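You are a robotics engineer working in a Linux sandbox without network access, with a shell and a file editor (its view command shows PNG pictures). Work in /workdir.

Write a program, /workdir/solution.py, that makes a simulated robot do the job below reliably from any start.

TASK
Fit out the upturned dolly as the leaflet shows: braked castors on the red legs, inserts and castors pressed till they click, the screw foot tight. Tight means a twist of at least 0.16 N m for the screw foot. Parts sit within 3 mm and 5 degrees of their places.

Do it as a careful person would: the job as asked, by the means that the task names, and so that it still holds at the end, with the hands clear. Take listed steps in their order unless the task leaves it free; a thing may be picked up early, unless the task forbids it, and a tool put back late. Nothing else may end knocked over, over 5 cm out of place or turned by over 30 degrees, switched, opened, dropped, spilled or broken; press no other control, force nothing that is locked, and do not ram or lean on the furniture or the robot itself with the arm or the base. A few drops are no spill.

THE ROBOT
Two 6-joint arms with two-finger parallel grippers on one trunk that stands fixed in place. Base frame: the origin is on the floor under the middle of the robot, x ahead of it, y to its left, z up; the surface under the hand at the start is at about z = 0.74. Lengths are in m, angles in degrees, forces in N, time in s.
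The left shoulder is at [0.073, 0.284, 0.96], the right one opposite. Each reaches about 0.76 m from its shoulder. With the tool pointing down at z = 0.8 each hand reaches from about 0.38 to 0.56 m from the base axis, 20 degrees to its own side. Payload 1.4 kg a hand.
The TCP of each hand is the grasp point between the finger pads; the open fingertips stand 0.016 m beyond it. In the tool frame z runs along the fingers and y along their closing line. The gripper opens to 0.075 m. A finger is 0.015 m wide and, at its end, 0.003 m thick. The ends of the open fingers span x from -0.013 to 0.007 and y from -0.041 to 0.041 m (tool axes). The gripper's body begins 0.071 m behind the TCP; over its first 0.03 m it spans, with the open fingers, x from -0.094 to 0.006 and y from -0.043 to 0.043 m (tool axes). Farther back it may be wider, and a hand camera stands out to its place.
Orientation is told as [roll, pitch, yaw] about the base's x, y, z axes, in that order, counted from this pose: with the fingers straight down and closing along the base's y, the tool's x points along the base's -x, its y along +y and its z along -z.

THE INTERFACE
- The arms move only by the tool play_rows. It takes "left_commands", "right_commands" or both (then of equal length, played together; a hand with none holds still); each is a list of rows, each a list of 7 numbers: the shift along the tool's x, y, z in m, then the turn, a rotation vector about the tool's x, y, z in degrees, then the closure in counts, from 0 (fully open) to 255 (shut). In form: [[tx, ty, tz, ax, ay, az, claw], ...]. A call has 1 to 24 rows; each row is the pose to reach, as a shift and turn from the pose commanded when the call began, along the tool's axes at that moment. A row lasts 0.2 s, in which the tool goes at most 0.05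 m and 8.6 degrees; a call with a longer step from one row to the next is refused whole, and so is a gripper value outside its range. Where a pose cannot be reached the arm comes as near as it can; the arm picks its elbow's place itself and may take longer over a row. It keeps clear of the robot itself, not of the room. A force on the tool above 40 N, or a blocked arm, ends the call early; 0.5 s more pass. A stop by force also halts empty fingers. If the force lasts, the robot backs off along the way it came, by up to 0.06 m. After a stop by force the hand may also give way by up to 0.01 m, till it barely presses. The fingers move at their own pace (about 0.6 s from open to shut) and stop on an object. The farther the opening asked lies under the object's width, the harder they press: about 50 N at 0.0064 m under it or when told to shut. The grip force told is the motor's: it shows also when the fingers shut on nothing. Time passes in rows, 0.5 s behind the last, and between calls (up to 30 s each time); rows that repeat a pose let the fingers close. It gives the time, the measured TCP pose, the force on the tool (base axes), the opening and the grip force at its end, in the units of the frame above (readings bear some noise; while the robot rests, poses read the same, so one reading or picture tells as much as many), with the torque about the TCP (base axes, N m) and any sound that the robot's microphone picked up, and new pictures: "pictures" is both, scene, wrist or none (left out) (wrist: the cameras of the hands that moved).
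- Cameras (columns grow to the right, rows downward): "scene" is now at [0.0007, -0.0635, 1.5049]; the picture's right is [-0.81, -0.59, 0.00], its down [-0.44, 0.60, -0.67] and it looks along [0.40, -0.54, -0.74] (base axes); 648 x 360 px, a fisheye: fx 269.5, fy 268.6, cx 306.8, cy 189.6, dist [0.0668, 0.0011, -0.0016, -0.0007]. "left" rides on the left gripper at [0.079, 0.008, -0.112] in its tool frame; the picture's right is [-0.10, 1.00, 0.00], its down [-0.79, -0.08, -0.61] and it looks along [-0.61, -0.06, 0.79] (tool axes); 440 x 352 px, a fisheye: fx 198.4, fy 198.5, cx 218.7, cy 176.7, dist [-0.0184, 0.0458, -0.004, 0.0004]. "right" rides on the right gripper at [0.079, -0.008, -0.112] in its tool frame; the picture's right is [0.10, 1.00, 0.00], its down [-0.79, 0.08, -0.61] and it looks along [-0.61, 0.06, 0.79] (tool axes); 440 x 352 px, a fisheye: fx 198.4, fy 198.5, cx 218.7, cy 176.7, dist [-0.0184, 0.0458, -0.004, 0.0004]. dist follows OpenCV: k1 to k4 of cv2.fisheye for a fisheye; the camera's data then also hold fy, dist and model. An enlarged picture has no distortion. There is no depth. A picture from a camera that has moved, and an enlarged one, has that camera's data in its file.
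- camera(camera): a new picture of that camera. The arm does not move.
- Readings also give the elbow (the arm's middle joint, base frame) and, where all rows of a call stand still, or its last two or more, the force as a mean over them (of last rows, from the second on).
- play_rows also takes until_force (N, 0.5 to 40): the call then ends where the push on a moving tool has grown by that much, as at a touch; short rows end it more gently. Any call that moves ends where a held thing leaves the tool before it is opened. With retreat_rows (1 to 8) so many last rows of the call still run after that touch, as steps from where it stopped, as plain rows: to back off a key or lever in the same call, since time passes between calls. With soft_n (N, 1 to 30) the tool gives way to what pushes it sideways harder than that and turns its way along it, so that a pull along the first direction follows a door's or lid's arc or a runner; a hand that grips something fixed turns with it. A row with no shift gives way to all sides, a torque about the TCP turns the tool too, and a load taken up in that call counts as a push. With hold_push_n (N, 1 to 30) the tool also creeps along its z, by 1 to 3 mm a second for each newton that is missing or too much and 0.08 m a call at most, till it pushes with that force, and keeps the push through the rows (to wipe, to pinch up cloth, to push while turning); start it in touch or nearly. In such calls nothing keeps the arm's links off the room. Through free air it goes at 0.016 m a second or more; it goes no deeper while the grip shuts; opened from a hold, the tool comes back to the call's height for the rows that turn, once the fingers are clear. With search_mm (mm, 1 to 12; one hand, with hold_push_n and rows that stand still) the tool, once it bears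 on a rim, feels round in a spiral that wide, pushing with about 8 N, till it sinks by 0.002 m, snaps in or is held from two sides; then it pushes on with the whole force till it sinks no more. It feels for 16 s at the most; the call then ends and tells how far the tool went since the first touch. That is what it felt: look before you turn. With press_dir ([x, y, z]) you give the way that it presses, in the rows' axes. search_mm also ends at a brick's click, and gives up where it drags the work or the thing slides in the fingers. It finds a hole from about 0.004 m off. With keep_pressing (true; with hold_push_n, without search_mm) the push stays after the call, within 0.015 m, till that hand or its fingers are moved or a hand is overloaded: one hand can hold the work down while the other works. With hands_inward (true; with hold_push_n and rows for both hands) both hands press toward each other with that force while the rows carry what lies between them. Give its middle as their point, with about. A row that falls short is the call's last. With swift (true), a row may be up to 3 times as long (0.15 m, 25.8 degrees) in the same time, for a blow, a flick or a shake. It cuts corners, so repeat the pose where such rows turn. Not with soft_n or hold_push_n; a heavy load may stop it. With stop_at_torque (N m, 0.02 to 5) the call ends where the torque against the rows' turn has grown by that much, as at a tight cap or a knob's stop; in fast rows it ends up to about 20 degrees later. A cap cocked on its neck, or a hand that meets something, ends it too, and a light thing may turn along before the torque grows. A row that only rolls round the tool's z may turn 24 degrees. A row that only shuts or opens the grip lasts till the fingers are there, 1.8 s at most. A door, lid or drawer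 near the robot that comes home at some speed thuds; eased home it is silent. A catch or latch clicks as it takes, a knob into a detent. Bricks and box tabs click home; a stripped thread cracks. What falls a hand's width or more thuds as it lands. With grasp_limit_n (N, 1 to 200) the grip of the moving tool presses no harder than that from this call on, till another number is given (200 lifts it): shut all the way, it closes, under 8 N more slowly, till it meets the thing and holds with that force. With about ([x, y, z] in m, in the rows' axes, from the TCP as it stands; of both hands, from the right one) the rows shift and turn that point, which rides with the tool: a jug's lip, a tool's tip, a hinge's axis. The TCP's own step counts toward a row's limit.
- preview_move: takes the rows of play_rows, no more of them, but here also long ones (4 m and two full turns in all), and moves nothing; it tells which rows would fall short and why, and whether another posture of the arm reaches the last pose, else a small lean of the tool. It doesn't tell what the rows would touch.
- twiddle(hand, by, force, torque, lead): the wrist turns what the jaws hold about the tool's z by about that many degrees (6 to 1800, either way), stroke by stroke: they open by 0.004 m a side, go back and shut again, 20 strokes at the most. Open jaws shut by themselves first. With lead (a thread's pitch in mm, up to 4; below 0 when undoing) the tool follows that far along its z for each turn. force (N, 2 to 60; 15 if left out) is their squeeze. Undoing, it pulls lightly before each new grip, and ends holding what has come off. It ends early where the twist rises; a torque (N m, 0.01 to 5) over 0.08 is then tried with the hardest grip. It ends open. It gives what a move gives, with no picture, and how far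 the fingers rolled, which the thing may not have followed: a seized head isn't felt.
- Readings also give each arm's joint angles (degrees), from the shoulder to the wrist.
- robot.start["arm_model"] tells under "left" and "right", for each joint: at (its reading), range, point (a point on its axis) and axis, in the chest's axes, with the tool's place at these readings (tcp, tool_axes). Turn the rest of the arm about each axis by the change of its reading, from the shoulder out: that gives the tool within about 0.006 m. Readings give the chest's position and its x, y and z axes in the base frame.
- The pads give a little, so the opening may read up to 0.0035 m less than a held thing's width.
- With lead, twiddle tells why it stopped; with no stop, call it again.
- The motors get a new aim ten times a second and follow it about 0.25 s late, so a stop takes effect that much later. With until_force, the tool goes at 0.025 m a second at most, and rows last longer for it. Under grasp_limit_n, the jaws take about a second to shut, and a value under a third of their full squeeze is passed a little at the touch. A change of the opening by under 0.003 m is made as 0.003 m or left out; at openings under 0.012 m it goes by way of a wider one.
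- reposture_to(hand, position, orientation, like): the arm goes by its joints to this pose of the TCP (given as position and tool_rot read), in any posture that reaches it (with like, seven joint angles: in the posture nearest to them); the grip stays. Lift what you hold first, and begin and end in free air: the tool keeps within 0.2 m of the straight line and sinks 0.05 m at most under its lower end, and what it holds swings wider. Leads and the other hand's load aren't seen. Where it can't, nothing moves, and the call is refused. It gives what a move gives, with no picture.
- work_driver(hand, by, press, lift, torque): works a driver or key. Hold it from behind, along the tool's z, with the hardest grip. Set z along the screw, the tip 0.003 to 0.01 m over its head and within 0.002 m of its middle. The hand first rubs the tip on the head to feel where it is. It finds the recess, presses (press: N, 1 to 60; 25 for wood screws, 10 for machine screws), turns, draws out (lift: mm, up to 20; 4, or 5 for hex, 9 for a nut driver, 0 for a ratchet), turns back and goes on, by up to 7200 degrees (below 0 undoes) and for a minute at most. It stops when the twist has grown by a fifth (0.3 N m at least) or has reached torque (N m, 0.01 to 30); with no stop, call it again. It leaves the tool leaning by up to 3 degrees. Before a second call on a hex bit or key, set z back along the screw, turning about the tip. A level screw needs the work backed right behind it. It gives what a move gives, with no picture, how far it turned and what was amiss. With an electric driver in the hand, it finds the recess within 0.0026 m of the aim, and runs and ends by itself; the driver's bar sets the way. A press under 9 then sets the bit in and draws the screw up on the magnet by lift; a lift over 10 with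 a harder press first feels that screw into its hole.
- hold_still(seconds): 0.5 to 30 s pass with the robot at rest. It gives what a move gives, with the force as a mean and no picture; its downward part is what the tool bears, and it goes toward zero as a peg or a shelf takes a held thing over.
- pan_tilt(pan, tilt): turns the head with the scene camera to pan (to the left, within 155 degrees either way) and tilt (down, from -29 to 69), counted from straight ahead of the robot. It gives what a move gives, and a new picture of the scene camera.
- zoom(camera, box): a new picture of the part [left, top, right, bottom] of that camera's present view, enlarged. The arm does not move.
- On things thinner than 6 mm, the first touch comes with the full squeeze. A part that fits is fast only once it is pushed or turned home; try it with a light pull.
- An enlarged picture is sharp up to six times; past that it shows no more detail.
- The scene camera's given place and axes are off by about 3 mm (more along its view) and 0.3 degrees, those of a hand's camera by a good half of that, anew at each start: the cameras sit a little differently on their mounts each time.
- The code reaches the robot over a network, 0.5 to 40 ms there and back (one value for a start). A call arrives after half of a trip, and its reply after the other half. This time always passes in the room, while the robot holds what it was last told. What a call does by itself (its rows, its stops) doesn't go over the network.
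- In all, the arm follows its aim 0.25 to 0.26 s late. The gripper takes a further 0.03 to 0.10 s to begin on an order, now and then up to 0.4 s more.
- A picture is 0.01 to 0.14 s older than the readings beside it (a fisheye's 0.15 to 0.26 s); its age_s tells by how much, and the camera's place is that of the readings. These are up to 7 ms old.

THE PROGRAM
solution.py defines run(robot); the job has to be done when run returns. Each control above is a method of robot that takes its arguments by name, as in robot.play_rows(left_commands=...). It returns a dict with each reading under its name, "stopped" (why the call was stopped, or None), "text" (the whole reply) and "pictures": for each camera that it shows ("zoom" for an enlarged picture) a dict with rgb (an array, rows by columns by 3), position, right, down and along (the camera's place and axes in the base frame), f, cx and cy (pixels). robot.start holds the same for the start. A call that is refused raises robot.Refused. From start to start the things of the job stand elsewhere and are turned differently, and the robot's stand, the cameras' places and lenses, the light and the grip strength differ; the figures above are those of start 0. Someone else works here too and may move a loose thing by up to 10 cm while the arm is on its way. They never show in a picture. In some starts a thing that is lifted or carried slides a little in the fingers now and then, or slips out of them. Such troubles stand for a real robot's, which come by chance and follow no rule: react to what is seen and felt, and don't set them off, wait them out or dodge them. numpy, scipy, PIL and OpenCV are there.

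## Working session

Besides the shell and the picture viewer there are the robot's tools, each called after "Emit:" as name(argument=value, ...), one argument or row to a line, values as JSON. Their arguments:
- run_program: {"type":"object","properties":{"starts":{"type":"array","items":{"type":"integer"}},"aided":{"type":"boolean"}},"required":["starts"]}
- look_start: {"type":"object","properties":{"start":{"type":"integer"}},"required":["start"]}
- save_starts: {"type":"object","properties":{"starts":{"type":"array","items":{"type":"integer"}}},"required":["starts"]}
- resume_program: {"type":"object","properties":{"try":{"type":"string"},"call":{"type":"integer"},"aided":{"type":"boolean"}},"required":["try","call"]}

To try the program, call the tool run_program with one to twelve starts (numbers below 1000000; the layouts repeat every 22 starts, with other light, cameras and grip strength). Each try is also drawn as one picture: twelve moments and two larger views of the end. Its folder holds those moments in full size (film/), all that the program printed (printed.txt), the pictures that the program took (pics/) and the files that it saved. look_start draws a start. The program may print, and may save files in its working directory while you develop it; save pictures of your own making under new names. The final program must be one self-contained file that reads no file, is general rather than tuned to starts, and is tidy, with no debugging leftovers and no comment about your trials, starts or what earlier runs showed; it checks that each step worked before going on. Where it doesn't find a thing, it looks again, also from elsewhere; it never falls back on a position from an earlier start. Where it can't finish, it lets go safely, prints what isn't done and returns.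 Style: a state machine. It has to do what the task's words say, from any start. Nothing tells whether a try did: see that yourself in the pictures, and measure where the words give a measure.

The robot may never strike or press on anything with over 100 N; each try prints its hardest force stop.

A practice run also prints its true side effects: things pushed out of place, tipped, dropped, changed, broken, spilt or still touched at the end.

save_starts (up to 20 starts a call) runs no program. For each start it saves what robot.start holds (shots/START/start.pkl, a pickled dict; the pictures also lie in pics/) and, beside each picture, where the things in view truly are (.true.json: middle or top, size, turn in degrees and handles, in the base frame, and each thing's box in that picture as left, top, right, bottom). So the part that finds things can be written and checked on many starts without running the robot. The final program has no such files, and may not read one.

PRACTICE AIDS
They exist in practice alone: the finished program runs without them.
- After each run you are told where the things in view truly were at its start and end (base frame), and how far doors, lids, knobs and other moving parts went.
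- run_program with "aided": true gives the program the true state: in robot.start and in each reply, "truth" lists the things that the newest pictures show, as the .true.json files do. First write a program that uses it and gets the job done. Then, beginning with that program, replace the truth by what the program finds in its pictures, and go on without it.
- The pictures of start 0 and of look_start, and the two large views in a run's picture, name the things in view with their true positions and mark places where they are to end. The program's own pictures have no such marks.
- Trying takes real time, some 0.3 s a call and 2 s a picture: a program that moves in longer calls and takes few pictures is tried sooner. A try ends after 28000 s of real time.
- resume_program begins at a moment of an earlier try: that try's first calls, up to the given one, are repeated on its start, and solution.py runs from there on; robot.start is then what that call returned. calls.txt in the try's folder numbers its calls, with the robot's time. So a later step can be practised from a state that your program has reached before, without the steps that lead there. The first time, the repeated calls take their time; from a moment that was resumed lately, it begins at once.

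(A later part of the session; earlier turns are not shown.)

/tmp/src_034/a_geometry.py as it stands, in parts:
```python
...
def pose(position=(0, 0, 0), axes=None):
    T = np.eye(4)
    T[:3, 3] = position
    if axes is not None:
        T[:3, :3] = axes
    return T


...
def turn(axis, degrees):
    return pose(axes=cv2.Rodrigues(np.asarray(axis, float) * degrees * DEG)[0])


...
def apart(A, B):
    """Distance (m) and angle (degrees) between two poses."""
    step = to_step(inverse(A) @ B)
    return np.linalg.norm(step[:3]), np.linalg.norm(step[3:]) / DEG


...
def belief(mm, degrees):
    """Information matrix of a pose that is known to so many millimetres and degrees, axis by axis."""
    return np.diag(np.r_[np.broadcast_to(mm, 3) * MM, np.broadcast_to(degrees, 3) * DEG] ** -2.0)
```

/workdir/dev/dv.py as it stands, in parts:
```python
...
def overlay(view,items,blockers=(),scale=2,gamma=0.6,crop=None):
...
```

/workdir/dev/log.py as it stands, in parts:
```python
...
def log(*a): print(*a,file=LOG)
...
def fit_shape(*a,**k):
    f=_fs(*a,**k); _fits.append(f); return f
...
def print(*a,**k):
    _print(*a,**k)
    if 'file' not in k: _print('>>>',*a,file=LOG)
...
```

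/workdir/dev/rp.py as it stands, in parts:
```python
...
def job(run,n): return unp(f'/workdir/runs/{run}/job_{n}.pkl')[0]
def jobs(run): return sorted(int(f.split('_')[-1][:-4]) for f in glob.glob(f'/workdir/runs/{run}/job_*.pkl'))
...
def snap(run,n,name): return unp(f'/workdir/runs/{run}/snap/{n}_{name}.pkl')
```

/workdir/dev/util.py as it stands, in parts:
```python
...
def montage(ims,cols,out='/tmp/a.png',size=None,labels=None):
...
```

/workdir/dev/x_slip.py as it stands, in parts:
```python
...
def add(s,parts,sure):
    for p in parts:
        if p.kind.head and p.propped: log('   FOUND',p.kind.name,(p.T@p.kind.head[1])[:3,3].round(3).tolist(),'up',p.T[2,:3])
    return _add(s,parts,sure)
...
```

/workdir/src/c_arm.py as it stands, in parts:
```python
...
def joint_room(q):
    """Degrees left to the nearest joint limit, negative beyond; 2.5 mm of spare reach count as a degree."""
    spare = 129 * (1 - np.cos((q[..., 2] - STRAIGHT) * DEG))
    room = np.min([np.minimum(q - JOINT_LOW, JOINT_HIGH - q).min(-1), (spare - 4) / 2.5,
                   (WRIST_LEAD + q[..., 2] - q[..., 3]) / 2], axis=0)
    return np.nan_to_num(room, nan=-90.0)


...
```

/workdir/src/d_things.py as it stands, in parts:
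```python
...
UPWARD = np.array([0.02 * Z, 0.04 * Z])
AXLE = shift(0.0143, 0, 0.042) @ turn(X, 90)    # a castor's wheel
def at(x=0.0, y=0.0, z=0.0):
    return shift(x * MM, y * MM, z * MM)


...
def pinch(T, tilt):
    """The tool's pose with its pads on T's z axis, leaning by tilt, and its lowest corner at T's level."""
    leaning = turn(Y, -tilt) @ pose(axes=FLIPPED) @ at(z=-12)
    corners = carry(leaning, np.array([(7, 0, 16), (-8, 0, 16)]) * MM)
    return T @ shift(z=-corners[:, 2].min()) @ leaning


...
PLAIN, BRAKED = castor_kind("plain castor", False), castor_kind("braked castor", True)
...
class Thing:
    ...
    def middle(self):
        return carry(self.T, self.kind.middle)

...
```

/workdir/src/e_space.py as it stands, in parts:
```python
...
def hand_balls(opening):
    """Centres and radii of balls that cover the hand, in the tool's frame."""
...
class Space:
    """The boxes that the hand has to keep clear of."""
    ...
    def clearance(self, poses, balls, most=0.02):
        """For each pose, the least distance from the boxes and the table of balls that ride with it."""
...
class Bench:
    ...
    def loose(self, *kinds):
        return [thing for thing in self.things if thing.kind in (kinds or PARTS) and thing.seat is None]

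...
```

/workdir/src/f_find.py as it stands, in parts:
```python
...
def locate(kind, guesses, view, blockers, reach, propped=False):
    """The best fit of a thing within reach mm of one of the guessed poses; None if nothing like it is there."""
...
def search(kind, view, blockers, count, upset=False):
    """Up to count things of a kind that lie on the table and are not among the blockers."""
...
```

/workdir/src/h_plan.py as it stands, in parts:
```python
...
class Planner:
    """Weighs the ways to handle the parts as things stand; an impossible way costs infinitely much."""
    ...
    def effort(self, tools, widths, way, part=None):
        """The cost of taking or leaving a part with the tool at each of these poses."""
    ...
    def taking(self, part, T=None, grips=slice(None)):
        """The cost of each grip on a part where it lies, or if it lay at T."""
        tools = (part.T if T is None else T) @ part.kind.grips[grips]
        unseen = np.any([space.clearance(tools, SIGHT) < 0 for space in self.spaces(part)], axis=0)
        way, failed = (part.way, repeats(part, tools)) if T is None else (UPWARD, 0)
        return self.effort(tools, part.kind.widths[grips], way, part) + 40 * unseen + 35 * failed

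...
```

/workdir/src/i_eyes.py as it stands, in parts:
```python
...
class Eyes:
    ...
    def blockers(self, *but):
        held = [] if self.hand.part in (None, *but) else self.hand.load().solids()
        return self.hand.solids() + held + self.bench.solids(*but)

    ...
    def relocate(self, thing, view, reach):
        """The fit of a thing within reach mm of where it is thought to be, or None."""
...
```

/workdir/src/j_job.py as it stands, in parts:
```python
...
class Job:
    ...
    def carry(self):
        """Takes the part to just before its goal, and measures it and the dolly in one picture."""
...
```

```bash
cd /workdir/dev; cat > v3.py <<'E'
from rp import *
ims=[];labels=[]
for a in sys.argv[1:]:
    st,n=a.split(':'); run='043_start'+st if '_' not in st else st
    J,args=snap(run,int(n),'relocate'); thing,view,reach=args
    bl=J.eyes.blockers(thing)
    f0=fit_shape(thing.kind.shape,thing.T,[view],belief(3,4),(4,2,1,.6),bl)
    f1=locate(thing.kind,[thing.T],view,bl,15,True)
    f=J.eyes.relocate(thing,view,reach)
    print(a,[None if g is None else '%d/%.2f d%.0f a%.0f'%(g.found,g.share,np.linalg.norm(carry(g.T,thing.kind.middle)-thing.middle())*1e3,apart(g.T,thing.T)[1]) for g in (f0,f1,f)])
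    ims.append(overlay(view,[(thing.kind.shape,f0.T)],bl)); labels.append(a)
montage(ims,3,size=500,labels=labels)
E
python v3.py 8:107 1:165 1:170 13:115 13:118 14:132
```

```text
8:107 ['20/0.06 d1 a2', None, None]
1:165 ['169/0.61 d1 a1', '133/0.41 d6 a18', '133/0.41 d6 a18']
1:170 ['180/0.61 d1 a0', '134/0.42 d6 a15', '135/0.42 d6 a15']
13:115 ['41/0.19 d4 a3', '93/0.40 d15 a5', '86/0.35 d24 a11']
13:118 ['92/0.55 d3 a4', '101/0.57 d26 a15', '102/0.57 d26 a15']
14:132 ['75/0.28 d5 a4', None, '114/0.33 d27 a23']
```

View /tmp/a.png

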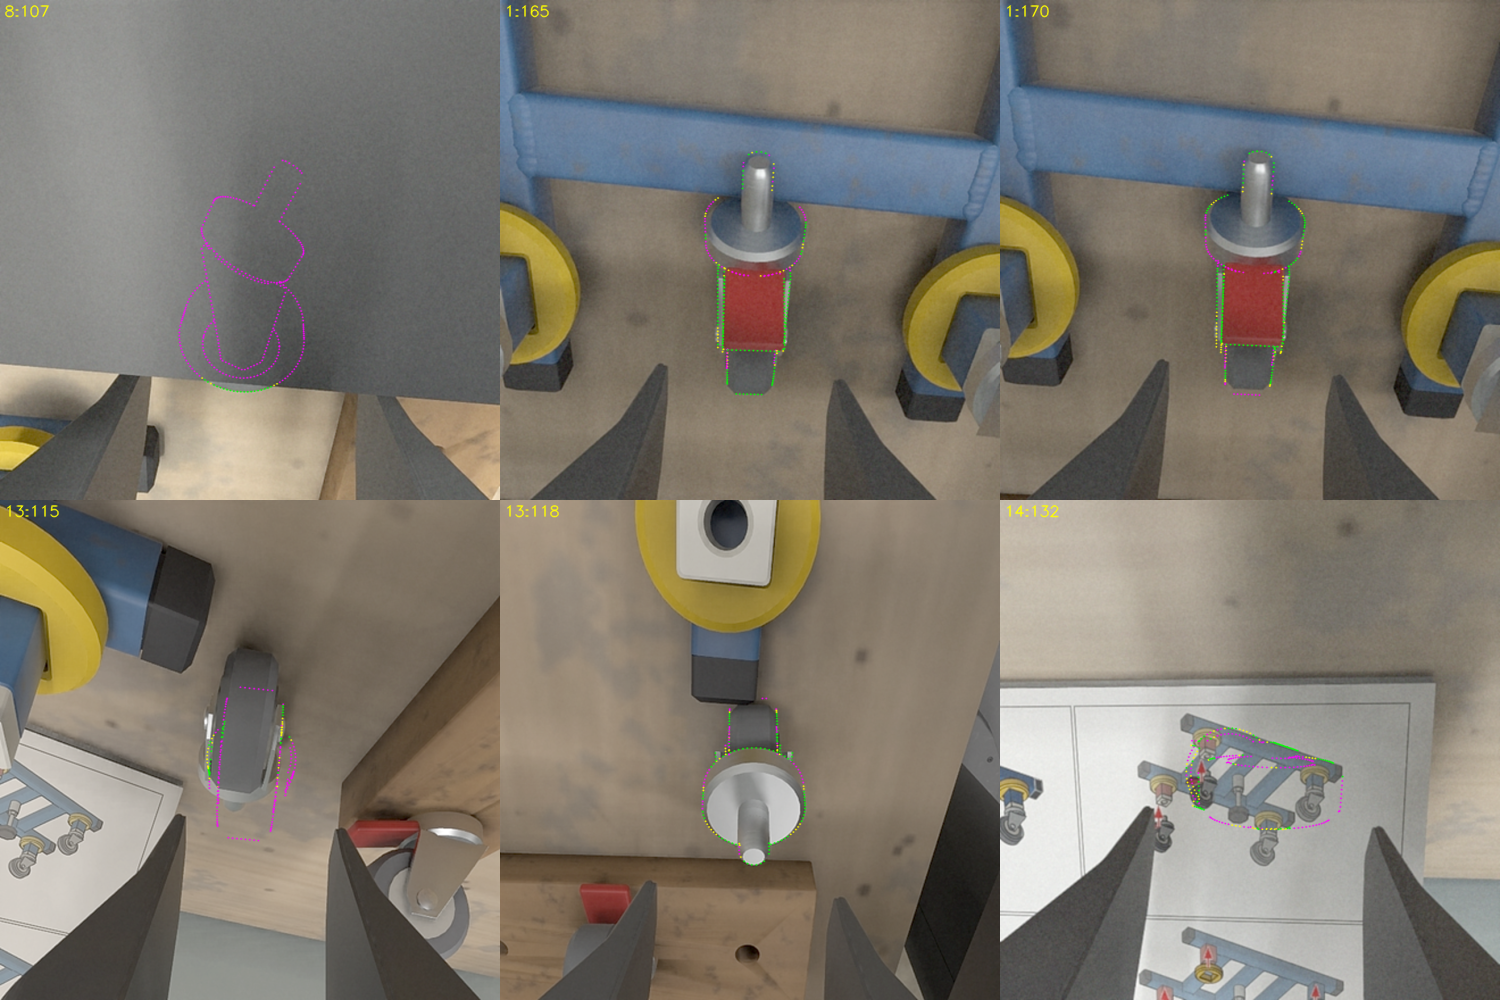

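```bash
cd /workdir; grep -n "STAND -90" -B12 -A12 runs/043_start9/log.txt | sed -n 1,40p | cut -c1-260; echo ------; sed -n '/LOOK.*STAND -90/,$p' runs/043_start14/log.txt | cut -c1-200 | head -80
```

```text
461-LEAVE t=1517 call=665 
462-CHOOSE t=1522 call=668 
463-LOOK t=1522 call=668 plain castor[ 0.35 -0.04] -> [ 0.38 -0.05] cost 301 lean 8
464-   reloc #115 plain castor [ 0.35 -0.04] 237/0.69 x4 [-0.  -1.8  1.6  1.6]
465-GRASP t=1530 call=671 
466-   trim #116 246/0.70 x1 True [-0.72  0.09  0.38]
467-   settle [0.02 0.42 0.76]
468-CARRY t=1542 call=678 
469-   load #117 241/0.77 x2  [-1.21  0.39  1.07] [-0.91 -0.83  0.66] w 49.0
470-LAY t=1546 call=680 
471-LEAVE t=1550 call=682 
472-CHOOSE t=1554 call=685 
473:LOOK t=1554 call=685 plain castor[ 0.37 -0.04] -> STAND -90 cost 248 lean 47
474-   ! 688 play_rows ["right hand out of reach, approached as far as the arm can: row 6 (row 6: the arm would meet the robot's body; short by 0.007 m and 1.0 degrees)"]
475->>> look: the arm was stopped (right hand out of reach, approached as far as the arm can: row 6 (row 6: the arm would meet the robot's body; short by 0.007 m and 1.0 degrees))
476-RECOVER t=1572 call=689 
477-SEARCH t=1578 call=693 
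478-CHOOSE t=1578 call=693 
479:LOOK t=1578 call=693 plain castor[ 0.37 -0.04] -> STAND -90 cost 248 lean 47
480-   ! 695 play_rows ["right hand out of reach, approached as far as the arm can: row 7 (row 7: the arm would meet the robot's body; short by 0.012 m and 2.0 degrees)"]
481->>> look: the arm was stopped (right hand out of reach, approached as far as the arm can: row 7 (row 7: the arm would meet the robot's body; short by 0.012 m and 2.0 degrees))
482-RECOVER t=1586 call=696 
483-SEARCH t=1592 call=700 
484-CHOOSE t=1592 call=700 
485:LOOK t=1592 call=700 plain castor[ 0.37 -0.04] -> STAND -90 cost 248 lean 47
486-   ! 702 play_rows ["right hand out of reach, approached as far as the arm can: row 6 (row 6: the arm would meet the robot's body; short by 0.007 m and 1.0 degrees)"]
487->>> look: the arm was stopped (right hand out of reach, approached as far as the arm can: row 6 (row 6: the arm would meet the robot's body; short by 0.007 m and 1.0 degrees))
488-RECOVER t=1600 call=703 
489-SEARCH t=1606 call=707 
490-CHOOSE t=1606 call=707 
491:LOOK t=1606 call=707 plain castor[ 0.37 -0.04] -> STAND -90 cost 248 lean 47
492-   ! 709 play_rows ["right hand out of reach, approached as far as the arm can: row 15 (row 15: the arm would meet the robot's body; short by 0.006 m and 1.0 degrees)"]
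493->>> look: the arm was stopped (right hand out of reach, approached as far as the arm can: row 15 (row 15: the arm would meet the robot's body; short by 0.006 m and 1.0 degrees))
494-RECOVER t=1617 call=710 
495-SEARCH t=1624 call=714 
496-CHOOSE t=1624 call=714 
497-FINISH t=1624 call=714 
498->>> Not done: plain castor at the blue corner 1, plain castor at the blue corner 2, braked castor at the red corner 1, braked castor at the red corner 2
------
LOOK t=1619 call=696 plain castor[ 0.37 -0.04] -> STAND -90 cost 248 lean 47
   reloc #125 plain castor [ 0.37 -0.04] 186/0.67 x4 [ 1.3 -2.9 -0.3  2.2]
GRASP t=1625 call=698 
   trim #126 195/0.75 x1 True [-0.98  0.97 -0.55]
   settle [ 0.69 -1.48  1.67]
CARRY t=1645 call=709 
   load #127 170/0.82 x2  [ 0.33  1.33 -2.55] [-1.51 -2.22 -0.55] w 48.6
   load #128 173/0.85 x2  [ 0.02  0.24 -0.11] [-0.25 -0.07 -0.23] w 48.6
   dolly #128 33/0.82 x1 [-0.12  0.17 -0.05] local [ 0.23  0.17 -0.03]
INSERT t=1659 call=715 
   settle [-4.64  3.33 -0.07]
      F 0.0 gap 13.7 side 0.5 up -0.3 [-0.9  0.5 -0.6]
      F 0.0 gap 5.8 side 0.6 up -0.8 [ 1.1 -1.  -0.4]
      F 0.0 gap 0.6 side 0.3 up 0.2 [-1.7  0.7 -0.5]
LEAVE t=1676 call=725 
CHOOSE t=1681 call=728 
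LOOK t=1681 call=728 plain castor[ 0.26 -0.3 ] -> blue corner 1 cost 0 lean 0
   reloc #129 plain castor [ 0.26 -0.3 ] 180/0.65 x4 [-1.5 -0.4 -0.8  1.6]
GRASP t=1686 call=730 
   trim #130 216/0.79 x1 True [ 0.08  0.52 -0.59]
   settle [-0.94  3.64  2.12]
>>> grasp: the fingers do not get round the plain castor
RECOVER t=1702 call=739 
SEARCH t=1708 call=743 
   reloc #131 plain castor [ 0.26 -0.3 ] 122/0.42 x4 [-0.9 -1.6  2.7  5.1]
   FOUND plain castor [0.591, -0.293, 0.795] up [-0.   -0.76  0.65]
   parts #131 missing [0, 0, 0, 0, 0, 0]
SEARCH t=1714 call=746 
CHOOSE t=1714 call=746 
LOOK t=1714 call=746 plain castor[ 0.61 -0.3 ] -> STAND 60 cost 120 lean 34
   reloc #132 plain castor [ 0.61 -0.3 ] 80/0.53 x39 [-24.1 -11.3   3.5  22.8]
SEARCH t=1749 call=749 
>>> search: something holds the arm back
RECOVER t=1768 call=750 
SEARCH t=1772 call=753 
>>> search: something holds the arm back
RECOVER t=1775 call=754 
SEARCH t=1779 call=757 
>>> search: something holds the arm back
FINISH t=1785 call=759 
>>> Not done: plain castor at the blue corner 1, plain castor at the blue corner 2, braked castor at the red corner 1, braked castor at the red corner 2
```

```bash
cd /workdir; grep -n "stopped\|force" runs/043_start2/log.txt | cut -c1-260 | head; grep -n "stopped" -B16 -A6 runs/043_start2/log.txt | sed -n 1,70p | cut -c1-200
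```

```text
62:   ! 85 play_rows ['stops so far: 1, the hardest at 40 N', 'stopped in row 2 (right hand): the force on the tool passed its limit at 40 N (the readings are from after the stop); the commanded pose is now the measured one']
64:>>> plug: the arm was stopped (stopped in row 2 (right hand): the force on the tool passed its limit at 40 N (the readings are from after the stop); the commanded pose is now the measured one)
76:   ! 94 play_rows ['stops so far: 2, the hardest at 40 N', 'stopped in row 2 (right hand): the force on the tool passed its limit at 40 N (the readings are from after the stop); the commanded pose is now the measured one']
78:>>> plug: the arm was stopped (stopped in row 2 (right hand): the force on the tool passed its limit at 40 N (the readings are from after the stop); the commanded pose is now the measured one)
46-   settle [ 0.48 -0.39  0.35]
47-CARRY t=160 call=64 
48-   load #19 72/0.94 x2  [-0.9   0.04 -0.42] [-0.07 -0.05  0.43] w 27.8
49-LAY t=168 call=67 
50-LEAVE t=172 call=69 
51-CHOOSE t=176 call=72 
52-LOOK t=176 call=72 end buffer[ 0.22 -0.66] -> red corner 2 cost 16 lean 0
53-   reloc #20 end buffer [ 0.22 -0.66] 154/0.96 x4 [ 1.5  1.6 -0.3  0.5]
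54-GRASP t=183 call=75 
55-   trim #21 150/0.97 x1 True [-0.16 -0.09 -0.25]
56-   settle [-0.73  0.14  0.16]
57-CARRY t=193 call=80 
58-   load #22 110/0.89 x2  [-1.07  0.02  1.33] [-0.25 -0.01  0.14] w 22.9
59-   dolly #22 79/0.89 x1 [-0.07  0.05  0.11] local [ 0.22  0.14 -0.15]
60-PLUG t=196 call=82 
61-   dolly #23 88/0.83 x1 [-0.04  0.03  0.  ] local [ 0.03 -0.01  0.08]
62:   ! 85 play_rows ['stops so far: 1, the hardest at 40 N', 'stopped in row 2 (right hand): the force on the tool passed its limit at 40 N (the readings are from after the stop); the commanded pose 
63-   ! 86 reposture_to ['stops so far: 1, the hardest at 40 N']
64:>>> plug: the arm was stopped (stopped in row 2 (right hand): the force on the tool passed its limit at 40 N (the readings are from after the stop); the commanded pose is now the measured one)
65-RECOVER t=201 call=86 
66-   ! 87 hold_still ['stops so far: 1, the hardest at 40 N']
67-   ! 88 play_rows ['stops so far: 1, the hardest at 40 N']
68-   ! 89 play_rows ['stops so far: 1, the hardest at 40 N']
69-CARRY t=206 call=89 
70-   ! 90 play_rows ['stops so far: 1, the hardest at 40 N']
71-   load #24 117/0.90 x2  [-0.53  0.13  0.52] [-0.38 -0.05  0.  ] w 22.9
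72-   dolly #24 70/0.85 x1 [ 0.2  -0.03 -0.05] local [-0.14 -0.31  0.1 ]
73-PLUG t=207 call=91 
74-   ! 92 play_rows ['stops so far: 1, the hardest at 40 N']
75-   dolly #25 88/0.84 x1 [ 0.07  0.01 -0.04] local [-0.19 -0.25  0.08]
76:   ! 94 play_rows ['stops so far: 2, the hardest at 40 N', 'stopped in row 2 (right hand): the force on the tool passed its limit at 40 N (the readings are from after the stop); the commanded pose 
77-   ! 95 reposture_to ['stops so far: 2, the hardest at 40 N']
78:>>> plug: the arm was stopped (stopped in row 2 (right hand): the force on the tool passed its limit at 40 N (the readings are from after the stop); the commanded pose is now the measured one)
79-RECOVER t=212 call=95 
80-   ! 96 hold_still ['stops so far: 2, the hardest at 40 N']
81-   ! 97 play_rows ['stops so far: 2, the hardest at 40 N']
82-   ! 98 play_rows ['stops so far: 2, the hardest at 40 N']
83-CARRY t=216 call=98 
84-   ! 99 play_rows ['stops so far: 2, the hardest at 40 N']
```

```bash
cd /workdir; sed -n '83,87p' runs/043_start2/calls.txt | cut -c1-400; sed -n 84,112p runs/043_start2/log.txt | grep -v "stops so far: 2, the hardest at 40 N'\]" | cut -c1-150; awk '$1>=78 && $1<=110' runs/043_start2/settle.txt | cut -c1-200 | head; echo; awk '$1>=715 && $1<=740' runs/043_start14/settle.txt | cut -c1-200; tail -12 runs/043_start14/calls.txt | cut -c1-300
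```

```text
83 199.1 s play_rows
84 199.1 s zoom
85 200.4 s play_rows
86 201.1 s reposture_to
87 202.6 s hold_still
   load #26 100/0.81 x2  [-0.1   0.13 -0.26] [ 0.11  0.07 -0.02] w 22.9
LAY t=225 call=101 
LEAVE t=229 call=103 
CHOOSE t=233 call=106 
LOOK t=233 call=106 end buffer[ 0.34 -0.56] -> red corner 2 cost 16 lean 0
   reloc #27 end buffer [ 0.34 -0.56] 145/0.91 x4 [ 0.1 -0.9 -1.1  0.1]
GRASP t=235 call=108 
   trim #28 132/0.85 x1 True [ 0.65 -0.02 -0.32]
   settle [-0.25 -0.72 -0.13]
CARRY t=245 call=113 
   load #29 112/0.87 x2  [-0.79  0.28  1.58] [-0.79  0.24 -0.49] w 22.9
   dolly #29 72/0.88 x1 [ 0.44 -0.02 -0.07] local [-0.09 -0.6   0.1 ]
PLUG t=252 call=116 
   dolly #30 87/0.83 x1 [-0.04 -0.13 -0.02] local [-0.21 -0.03  0.14]
78 -64.43 51.1 82.51 46.37 0.33 -6.59 -0.06 0.06 -0.09 0.06 -0.05 -0.15 0.11 0.07 -0.14 0.0 0.11 0.18 0.2 -1.9 0.4

716 -38.72 24.61 124.83 67.56 -32.48 37.83 0.4 -0.1 0.36 -0.38 0.5 0.6 0.24 2.14 -2.08 0.75 0.63 0.97 -0.3 0.1 -0.3
717 -38.72 24.61 124.83 67.56 -32.48 37.83 0.21 -0.71 0.87 -0.49 0.16 0.13 0.41 2.22 -2.2 0.45 0.96 1.19 1.3 -0.8 -1.2
718 -38.72 24.61 124.83 67.56 -32.48 37.83 0.02 -1.0 1.0 -0.48 -0.18 -0.27 0.39 2.17 -2.06 0.36 1.07 0.97 1.3 -1.1 -2.0
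719 -38.72 24.61 124.83 67.56 -32.48 37.83 -0.1 -1.0 1.0 -0.44 -0.44 -0.48 0.59 2.28 -1.98 0.14 1.0 1.23 0.1 -1.7 -2.0
720 -38.72 24.61 124.83 67.56 -32.48 37.83 -0.25 -1.0 1.0 -0.35 -0.5 -0.6 0.56 2.37 -2.07 0.15 0.85 1.3 0.8 0.1 -1.7
721 -38.72 24.61 124.83 67.56 -32.48 37.83 -0.34 -1.0 1.0 -0.29 -0.5 -0.6 0.59 2.2 -1.96 0.12 0.82 1.33 -0.6 1.0 -0.4
722 -38.72 24.61 124.83 67.56 -32.48 37.83 -0.4 -1.0 1.0 -0.24 -0.5 -0.6 0.57 2.36 -2.22 0.22 1.03 1.33 -1.1 1.6 -0.1
733 -11.85 -8.29 139.75 46.9 2.76 75.84 -0.4 -1.0 1.0 -0.23 -0.5 -0.6 -0.13 3.27 -2.06 0.57 0.09 0.19 3.2 1.0 -0.1
734 -11.85 -8.29 139.75 46.9 2.76 75.84 -0.24 -1.0 1.0 -0.34 -0.38 -0.48 -0.35 3.27 -2.24 0.85 -0.04 -0.09 -0.3 0.1 0.4
735 -11.85 -8.29 139.75 46.9 2.76 75.84 -0.06 -1.0 1.0 -0.49 -0.25 -0.31 -0.52 3.22 -2.12 0.93 -0.16 -0.25 -0.2 0.2 -1.3
736 -11.85 -8.29 139.75 46.9 2.76 75.84 0.11 -1.0 1.0 -0.62 -0.13 -0.14 -0.5 3.14 -2.19 0.88 -0.16 -0.13 1.2 0.4 0.3
737 -11.85 -8.29 139.75 46.9 2.76 75.84 0.23 -1.0 1.0 -0.7 -0.04 -0.06 -0.56 3.41 -2.33 0.97 -0.01 -0.26 -1.1 -0.2 0.1
738 -11.85 -8.29 139.75 46.9 2.76 75.84 0.33 -1.0 1.0 -0.76 -0.03 0.04 -0.52 3.19 -2.12 0.88 -0.17 -0.22 -0.5 0.6 -0.5
739 -11.85 -8.29 139.75 46.9 2.76 75.84 0.38 -1.0 1.0 -0.76 0.03 0.09 -0.4 3.31 -2.31 0.91 -0.03 -0.1 1.7 -1.8 0.9
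750 1767.7 s play_rows
751 1769.2 s hold_still
752 1770.1 s play_rows
753 1771.6 s play_rows
754 1774.8 s play_rows
755 1776.3 s hold_still
756 1777.3 s play_rows
757 1778.6 s play_rows
758 1783.4 s play_rows
759 1784.9 s play_rows
760 1789.7 s play_rows
761 1791.2 s play_rows
```

View /workdir/runs/043_start14/film.png

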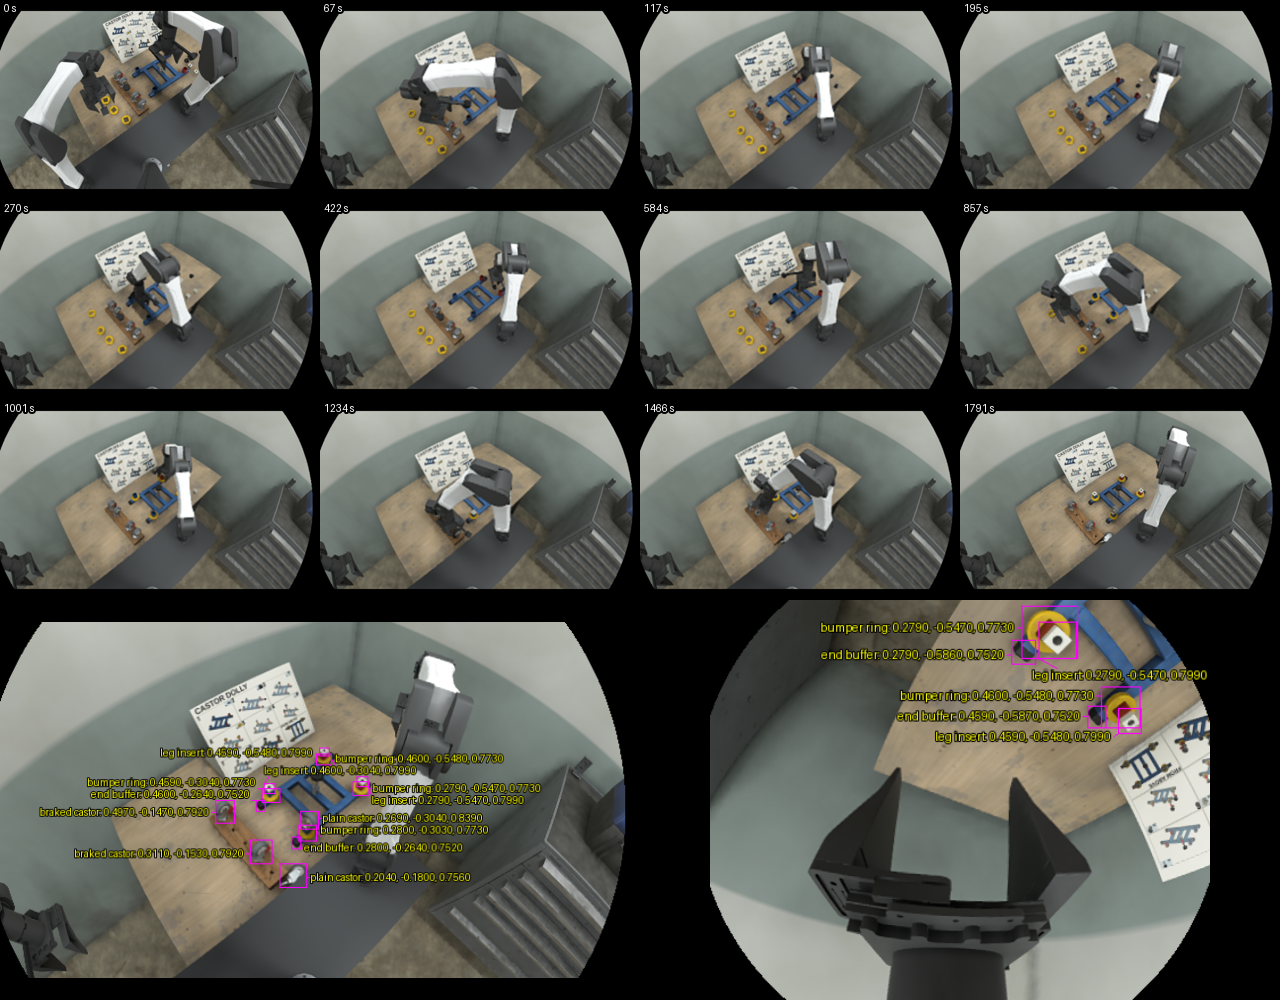

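```bash
cd /workdir/dev; cat > v4.py <<'E'
from rp import *
import re
rows=[]
for run in sorted(glob.glob('/workdir/runs/04[03]_start*')):
    r=run.split('/')[-1]
    if not os.path.exists(run+'/snap'): continue
    L=open(run+'/log.txt').read().split('\n')
    for i,l in enumerate(L):
        if l.startswith('PLUG'):
            m=[re.search(r'dolly #(\d+)',x) for x in L[i+1:i+3]]; m=[x for x in m if x]
            if not m: continue
            try: J,a=snap(r,int(m[0].group(1)),'find_dolly')
            except Exception as e: continue
            stop=any('passed its limit' in x for x in L[i+1:i+5])
            F=[np.linalg.norm([float(v) for v in x.split('[')[-1].strip('] ').split()]) for x in L[i+1:i+14] if x.startswith('      F')]
            rows.append((J.arm.q[2],r,J.move.seat.where,stop,joint_room(J.arm.q),J.arm.q.round(0),np.round(F,0)))
rows.sort(key=lambda r:r[0])
for r in rows[:14]: print(*r[1:])
print(len(rows))
E
python v4.py
```

```text
043_start3 red corner 2 False 4.914317761381629 [-39.  71.  43.  67.   0.  50.] [ 8.  7.  4.  2.  2. 11.  6.]
043_start2 red corner 2 False 5.123233320804903 [-39.  70.  43.  67.   1.  50.] [11.  4.]
043_start2 red corner 2 True 5.237946609805569 [-39.  70.  44.  67.   0.  49.] []
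040_start32 red corner 2 True 5.259049664754846 [-39.  70.  44.  67.   0.  50.] []
040_start24 red corner 2 False 5.365389378476825 [-39.  70.  44.  66.   0.  49.] [9. 8. 6. 2. 6. 5. 6.]
040_start25 red corner 2 False 5.567744304179234 [-39.  70.  44.  66.   0.  50.] [ 3. 12. 10. 12.  3.  5. 11.  3.]
040_start32 red corner 2 False 5.782774266375151 [-39.  69.  45.  66.   0.  50.] [4. 4. 5. 5.]
043_start2 red corner 2 True 6.06462813820509 [-39.  69.  45.  65.   0.  49.] []
043_start6 red corner 2 False 6.6014569172253115 [-35.  68.  47.  65.   9.  56.] [ 5.  2.  9. 10. 10.  4.  2.  9.]
043_start11 red corner 2 False 11.250054438001033 [-41.  63.  55.  56.  -2.  49.] [5. 7. 6. 4. 4. 8. 7.]
043_start5 red corner 2 False 11.32761780230398 [-36.  63.  55.  58.   7.  52.] [11.  1. 10.  2.  1.  4.]
040_start27 red corner 2 False 11.955948273885605 [-36.  63.  56.  57.   7.  51.] [ 1. 10.  7.  1.  5.  3. 13.]
040_start40 red corner 2 False 13.34935229365791 [-42.  61.  59.  52.  -2.  47.] [ 4. 10.  7. 11. 10.  4.  8.]
043_start8 red corner 2 False 13.900461816075673 [-36.  61.  59.  55.   8.  51.] [8. 3. 5. 5. 2. 6. 9.]
105
```

```bash
cd /workdir; cp -r src dev/old/src_043; cat dev/ed.py; cd dev; cat > v5.py <<'E'
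from rp import *
import dv
cases=[('043_start6',),('043_start8',),('043_start11',),('043_start14',),('043_start9',)]
for (run,) in cases:
    seen=set()
    for n in jobs(run):
        J=job(run,n)
        for part in J.bench.loose(PLAIN):
            if part.T[2,2]<.9 and part.middle()[0]<.24 and abs(part.T[2,1])>.98 and not seen:
                seen.add(1); P=Planner(J.hand,J.bench)
                t=P.taking(part)
                print(run,n,part.middle().round(3),'wheel',(part.T@AXLE)[:3,3].round(3),'up',part.T[2,:3].round(2),'stem',(-part.T[:3,2]).round(2),{int(k):int(t[k]) for k in np.flatnonzero(np.isfinite(t))})
                c=(part.T@AXLE)[:3,3]
                for roll in (0,-20,20):
                  for tilt in (-30,-15,0,15,30):
                    tools=np.array([pinch(pose(c-.007*Z)@turn(Z,yaw),tilt)@at(z=12)@turn(X,roll)@at(z=-12)@at(z=-abs(roll)*.45) for yaw in range(0,360,15)])
                    e=P.effort(tools,np.full(24,.05),UPWARD,part); own=Space([part],table=False).clearance(tools,hand_balls(.063))
                    row=''.join('.' if not np.isfinite(x) else 'x' if o<0 else 'O' for x,o in zip(e,own))
                    if row.strip('.'): print('   roll %3d tilt %3d'%(roll,tilt),row)
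E
python v5.py
```

```text
def sub(f,a,b):
    f='/workdir/'+f
    s=open(f).read(); assert s.count(a)==1,(f,a[:80],s.count(a)); open(f,'w').write(s.replace(a,b))
043_start6 657 [ 0.194 -0.269  0.751] wheel [ 0.213 -0.263  0.749] up [-0.03  1.   -0.06] stem [-0.99 -0.12  0.06] {}
   roll   0 tilt   0 ...O....................
043_start8 607 [ 0.189 -0.203  0.753] wheel [ 0.209 -0.207  0.751] up [-0.    1.   -0.09] stem [-0.92  0.39  0.09] {}
043_start11 648 [ 0.189 -0.243  0.755] wheel [ 0.208 -0.25   0.753] up [ 0.02  0.99 -0.11] stem [-0.85  0.51  0.11] {}
   roll -20 tilt  15 ......x.................
   roll  20 tilt   0 .....................x..
043_start14 609 [ 0.197 -0.181  0.754] wheel [ 0.196 -0.201  0.752] up [-0.    0.99 -0.11] stem [0.26 0.96 0.11] {}
```

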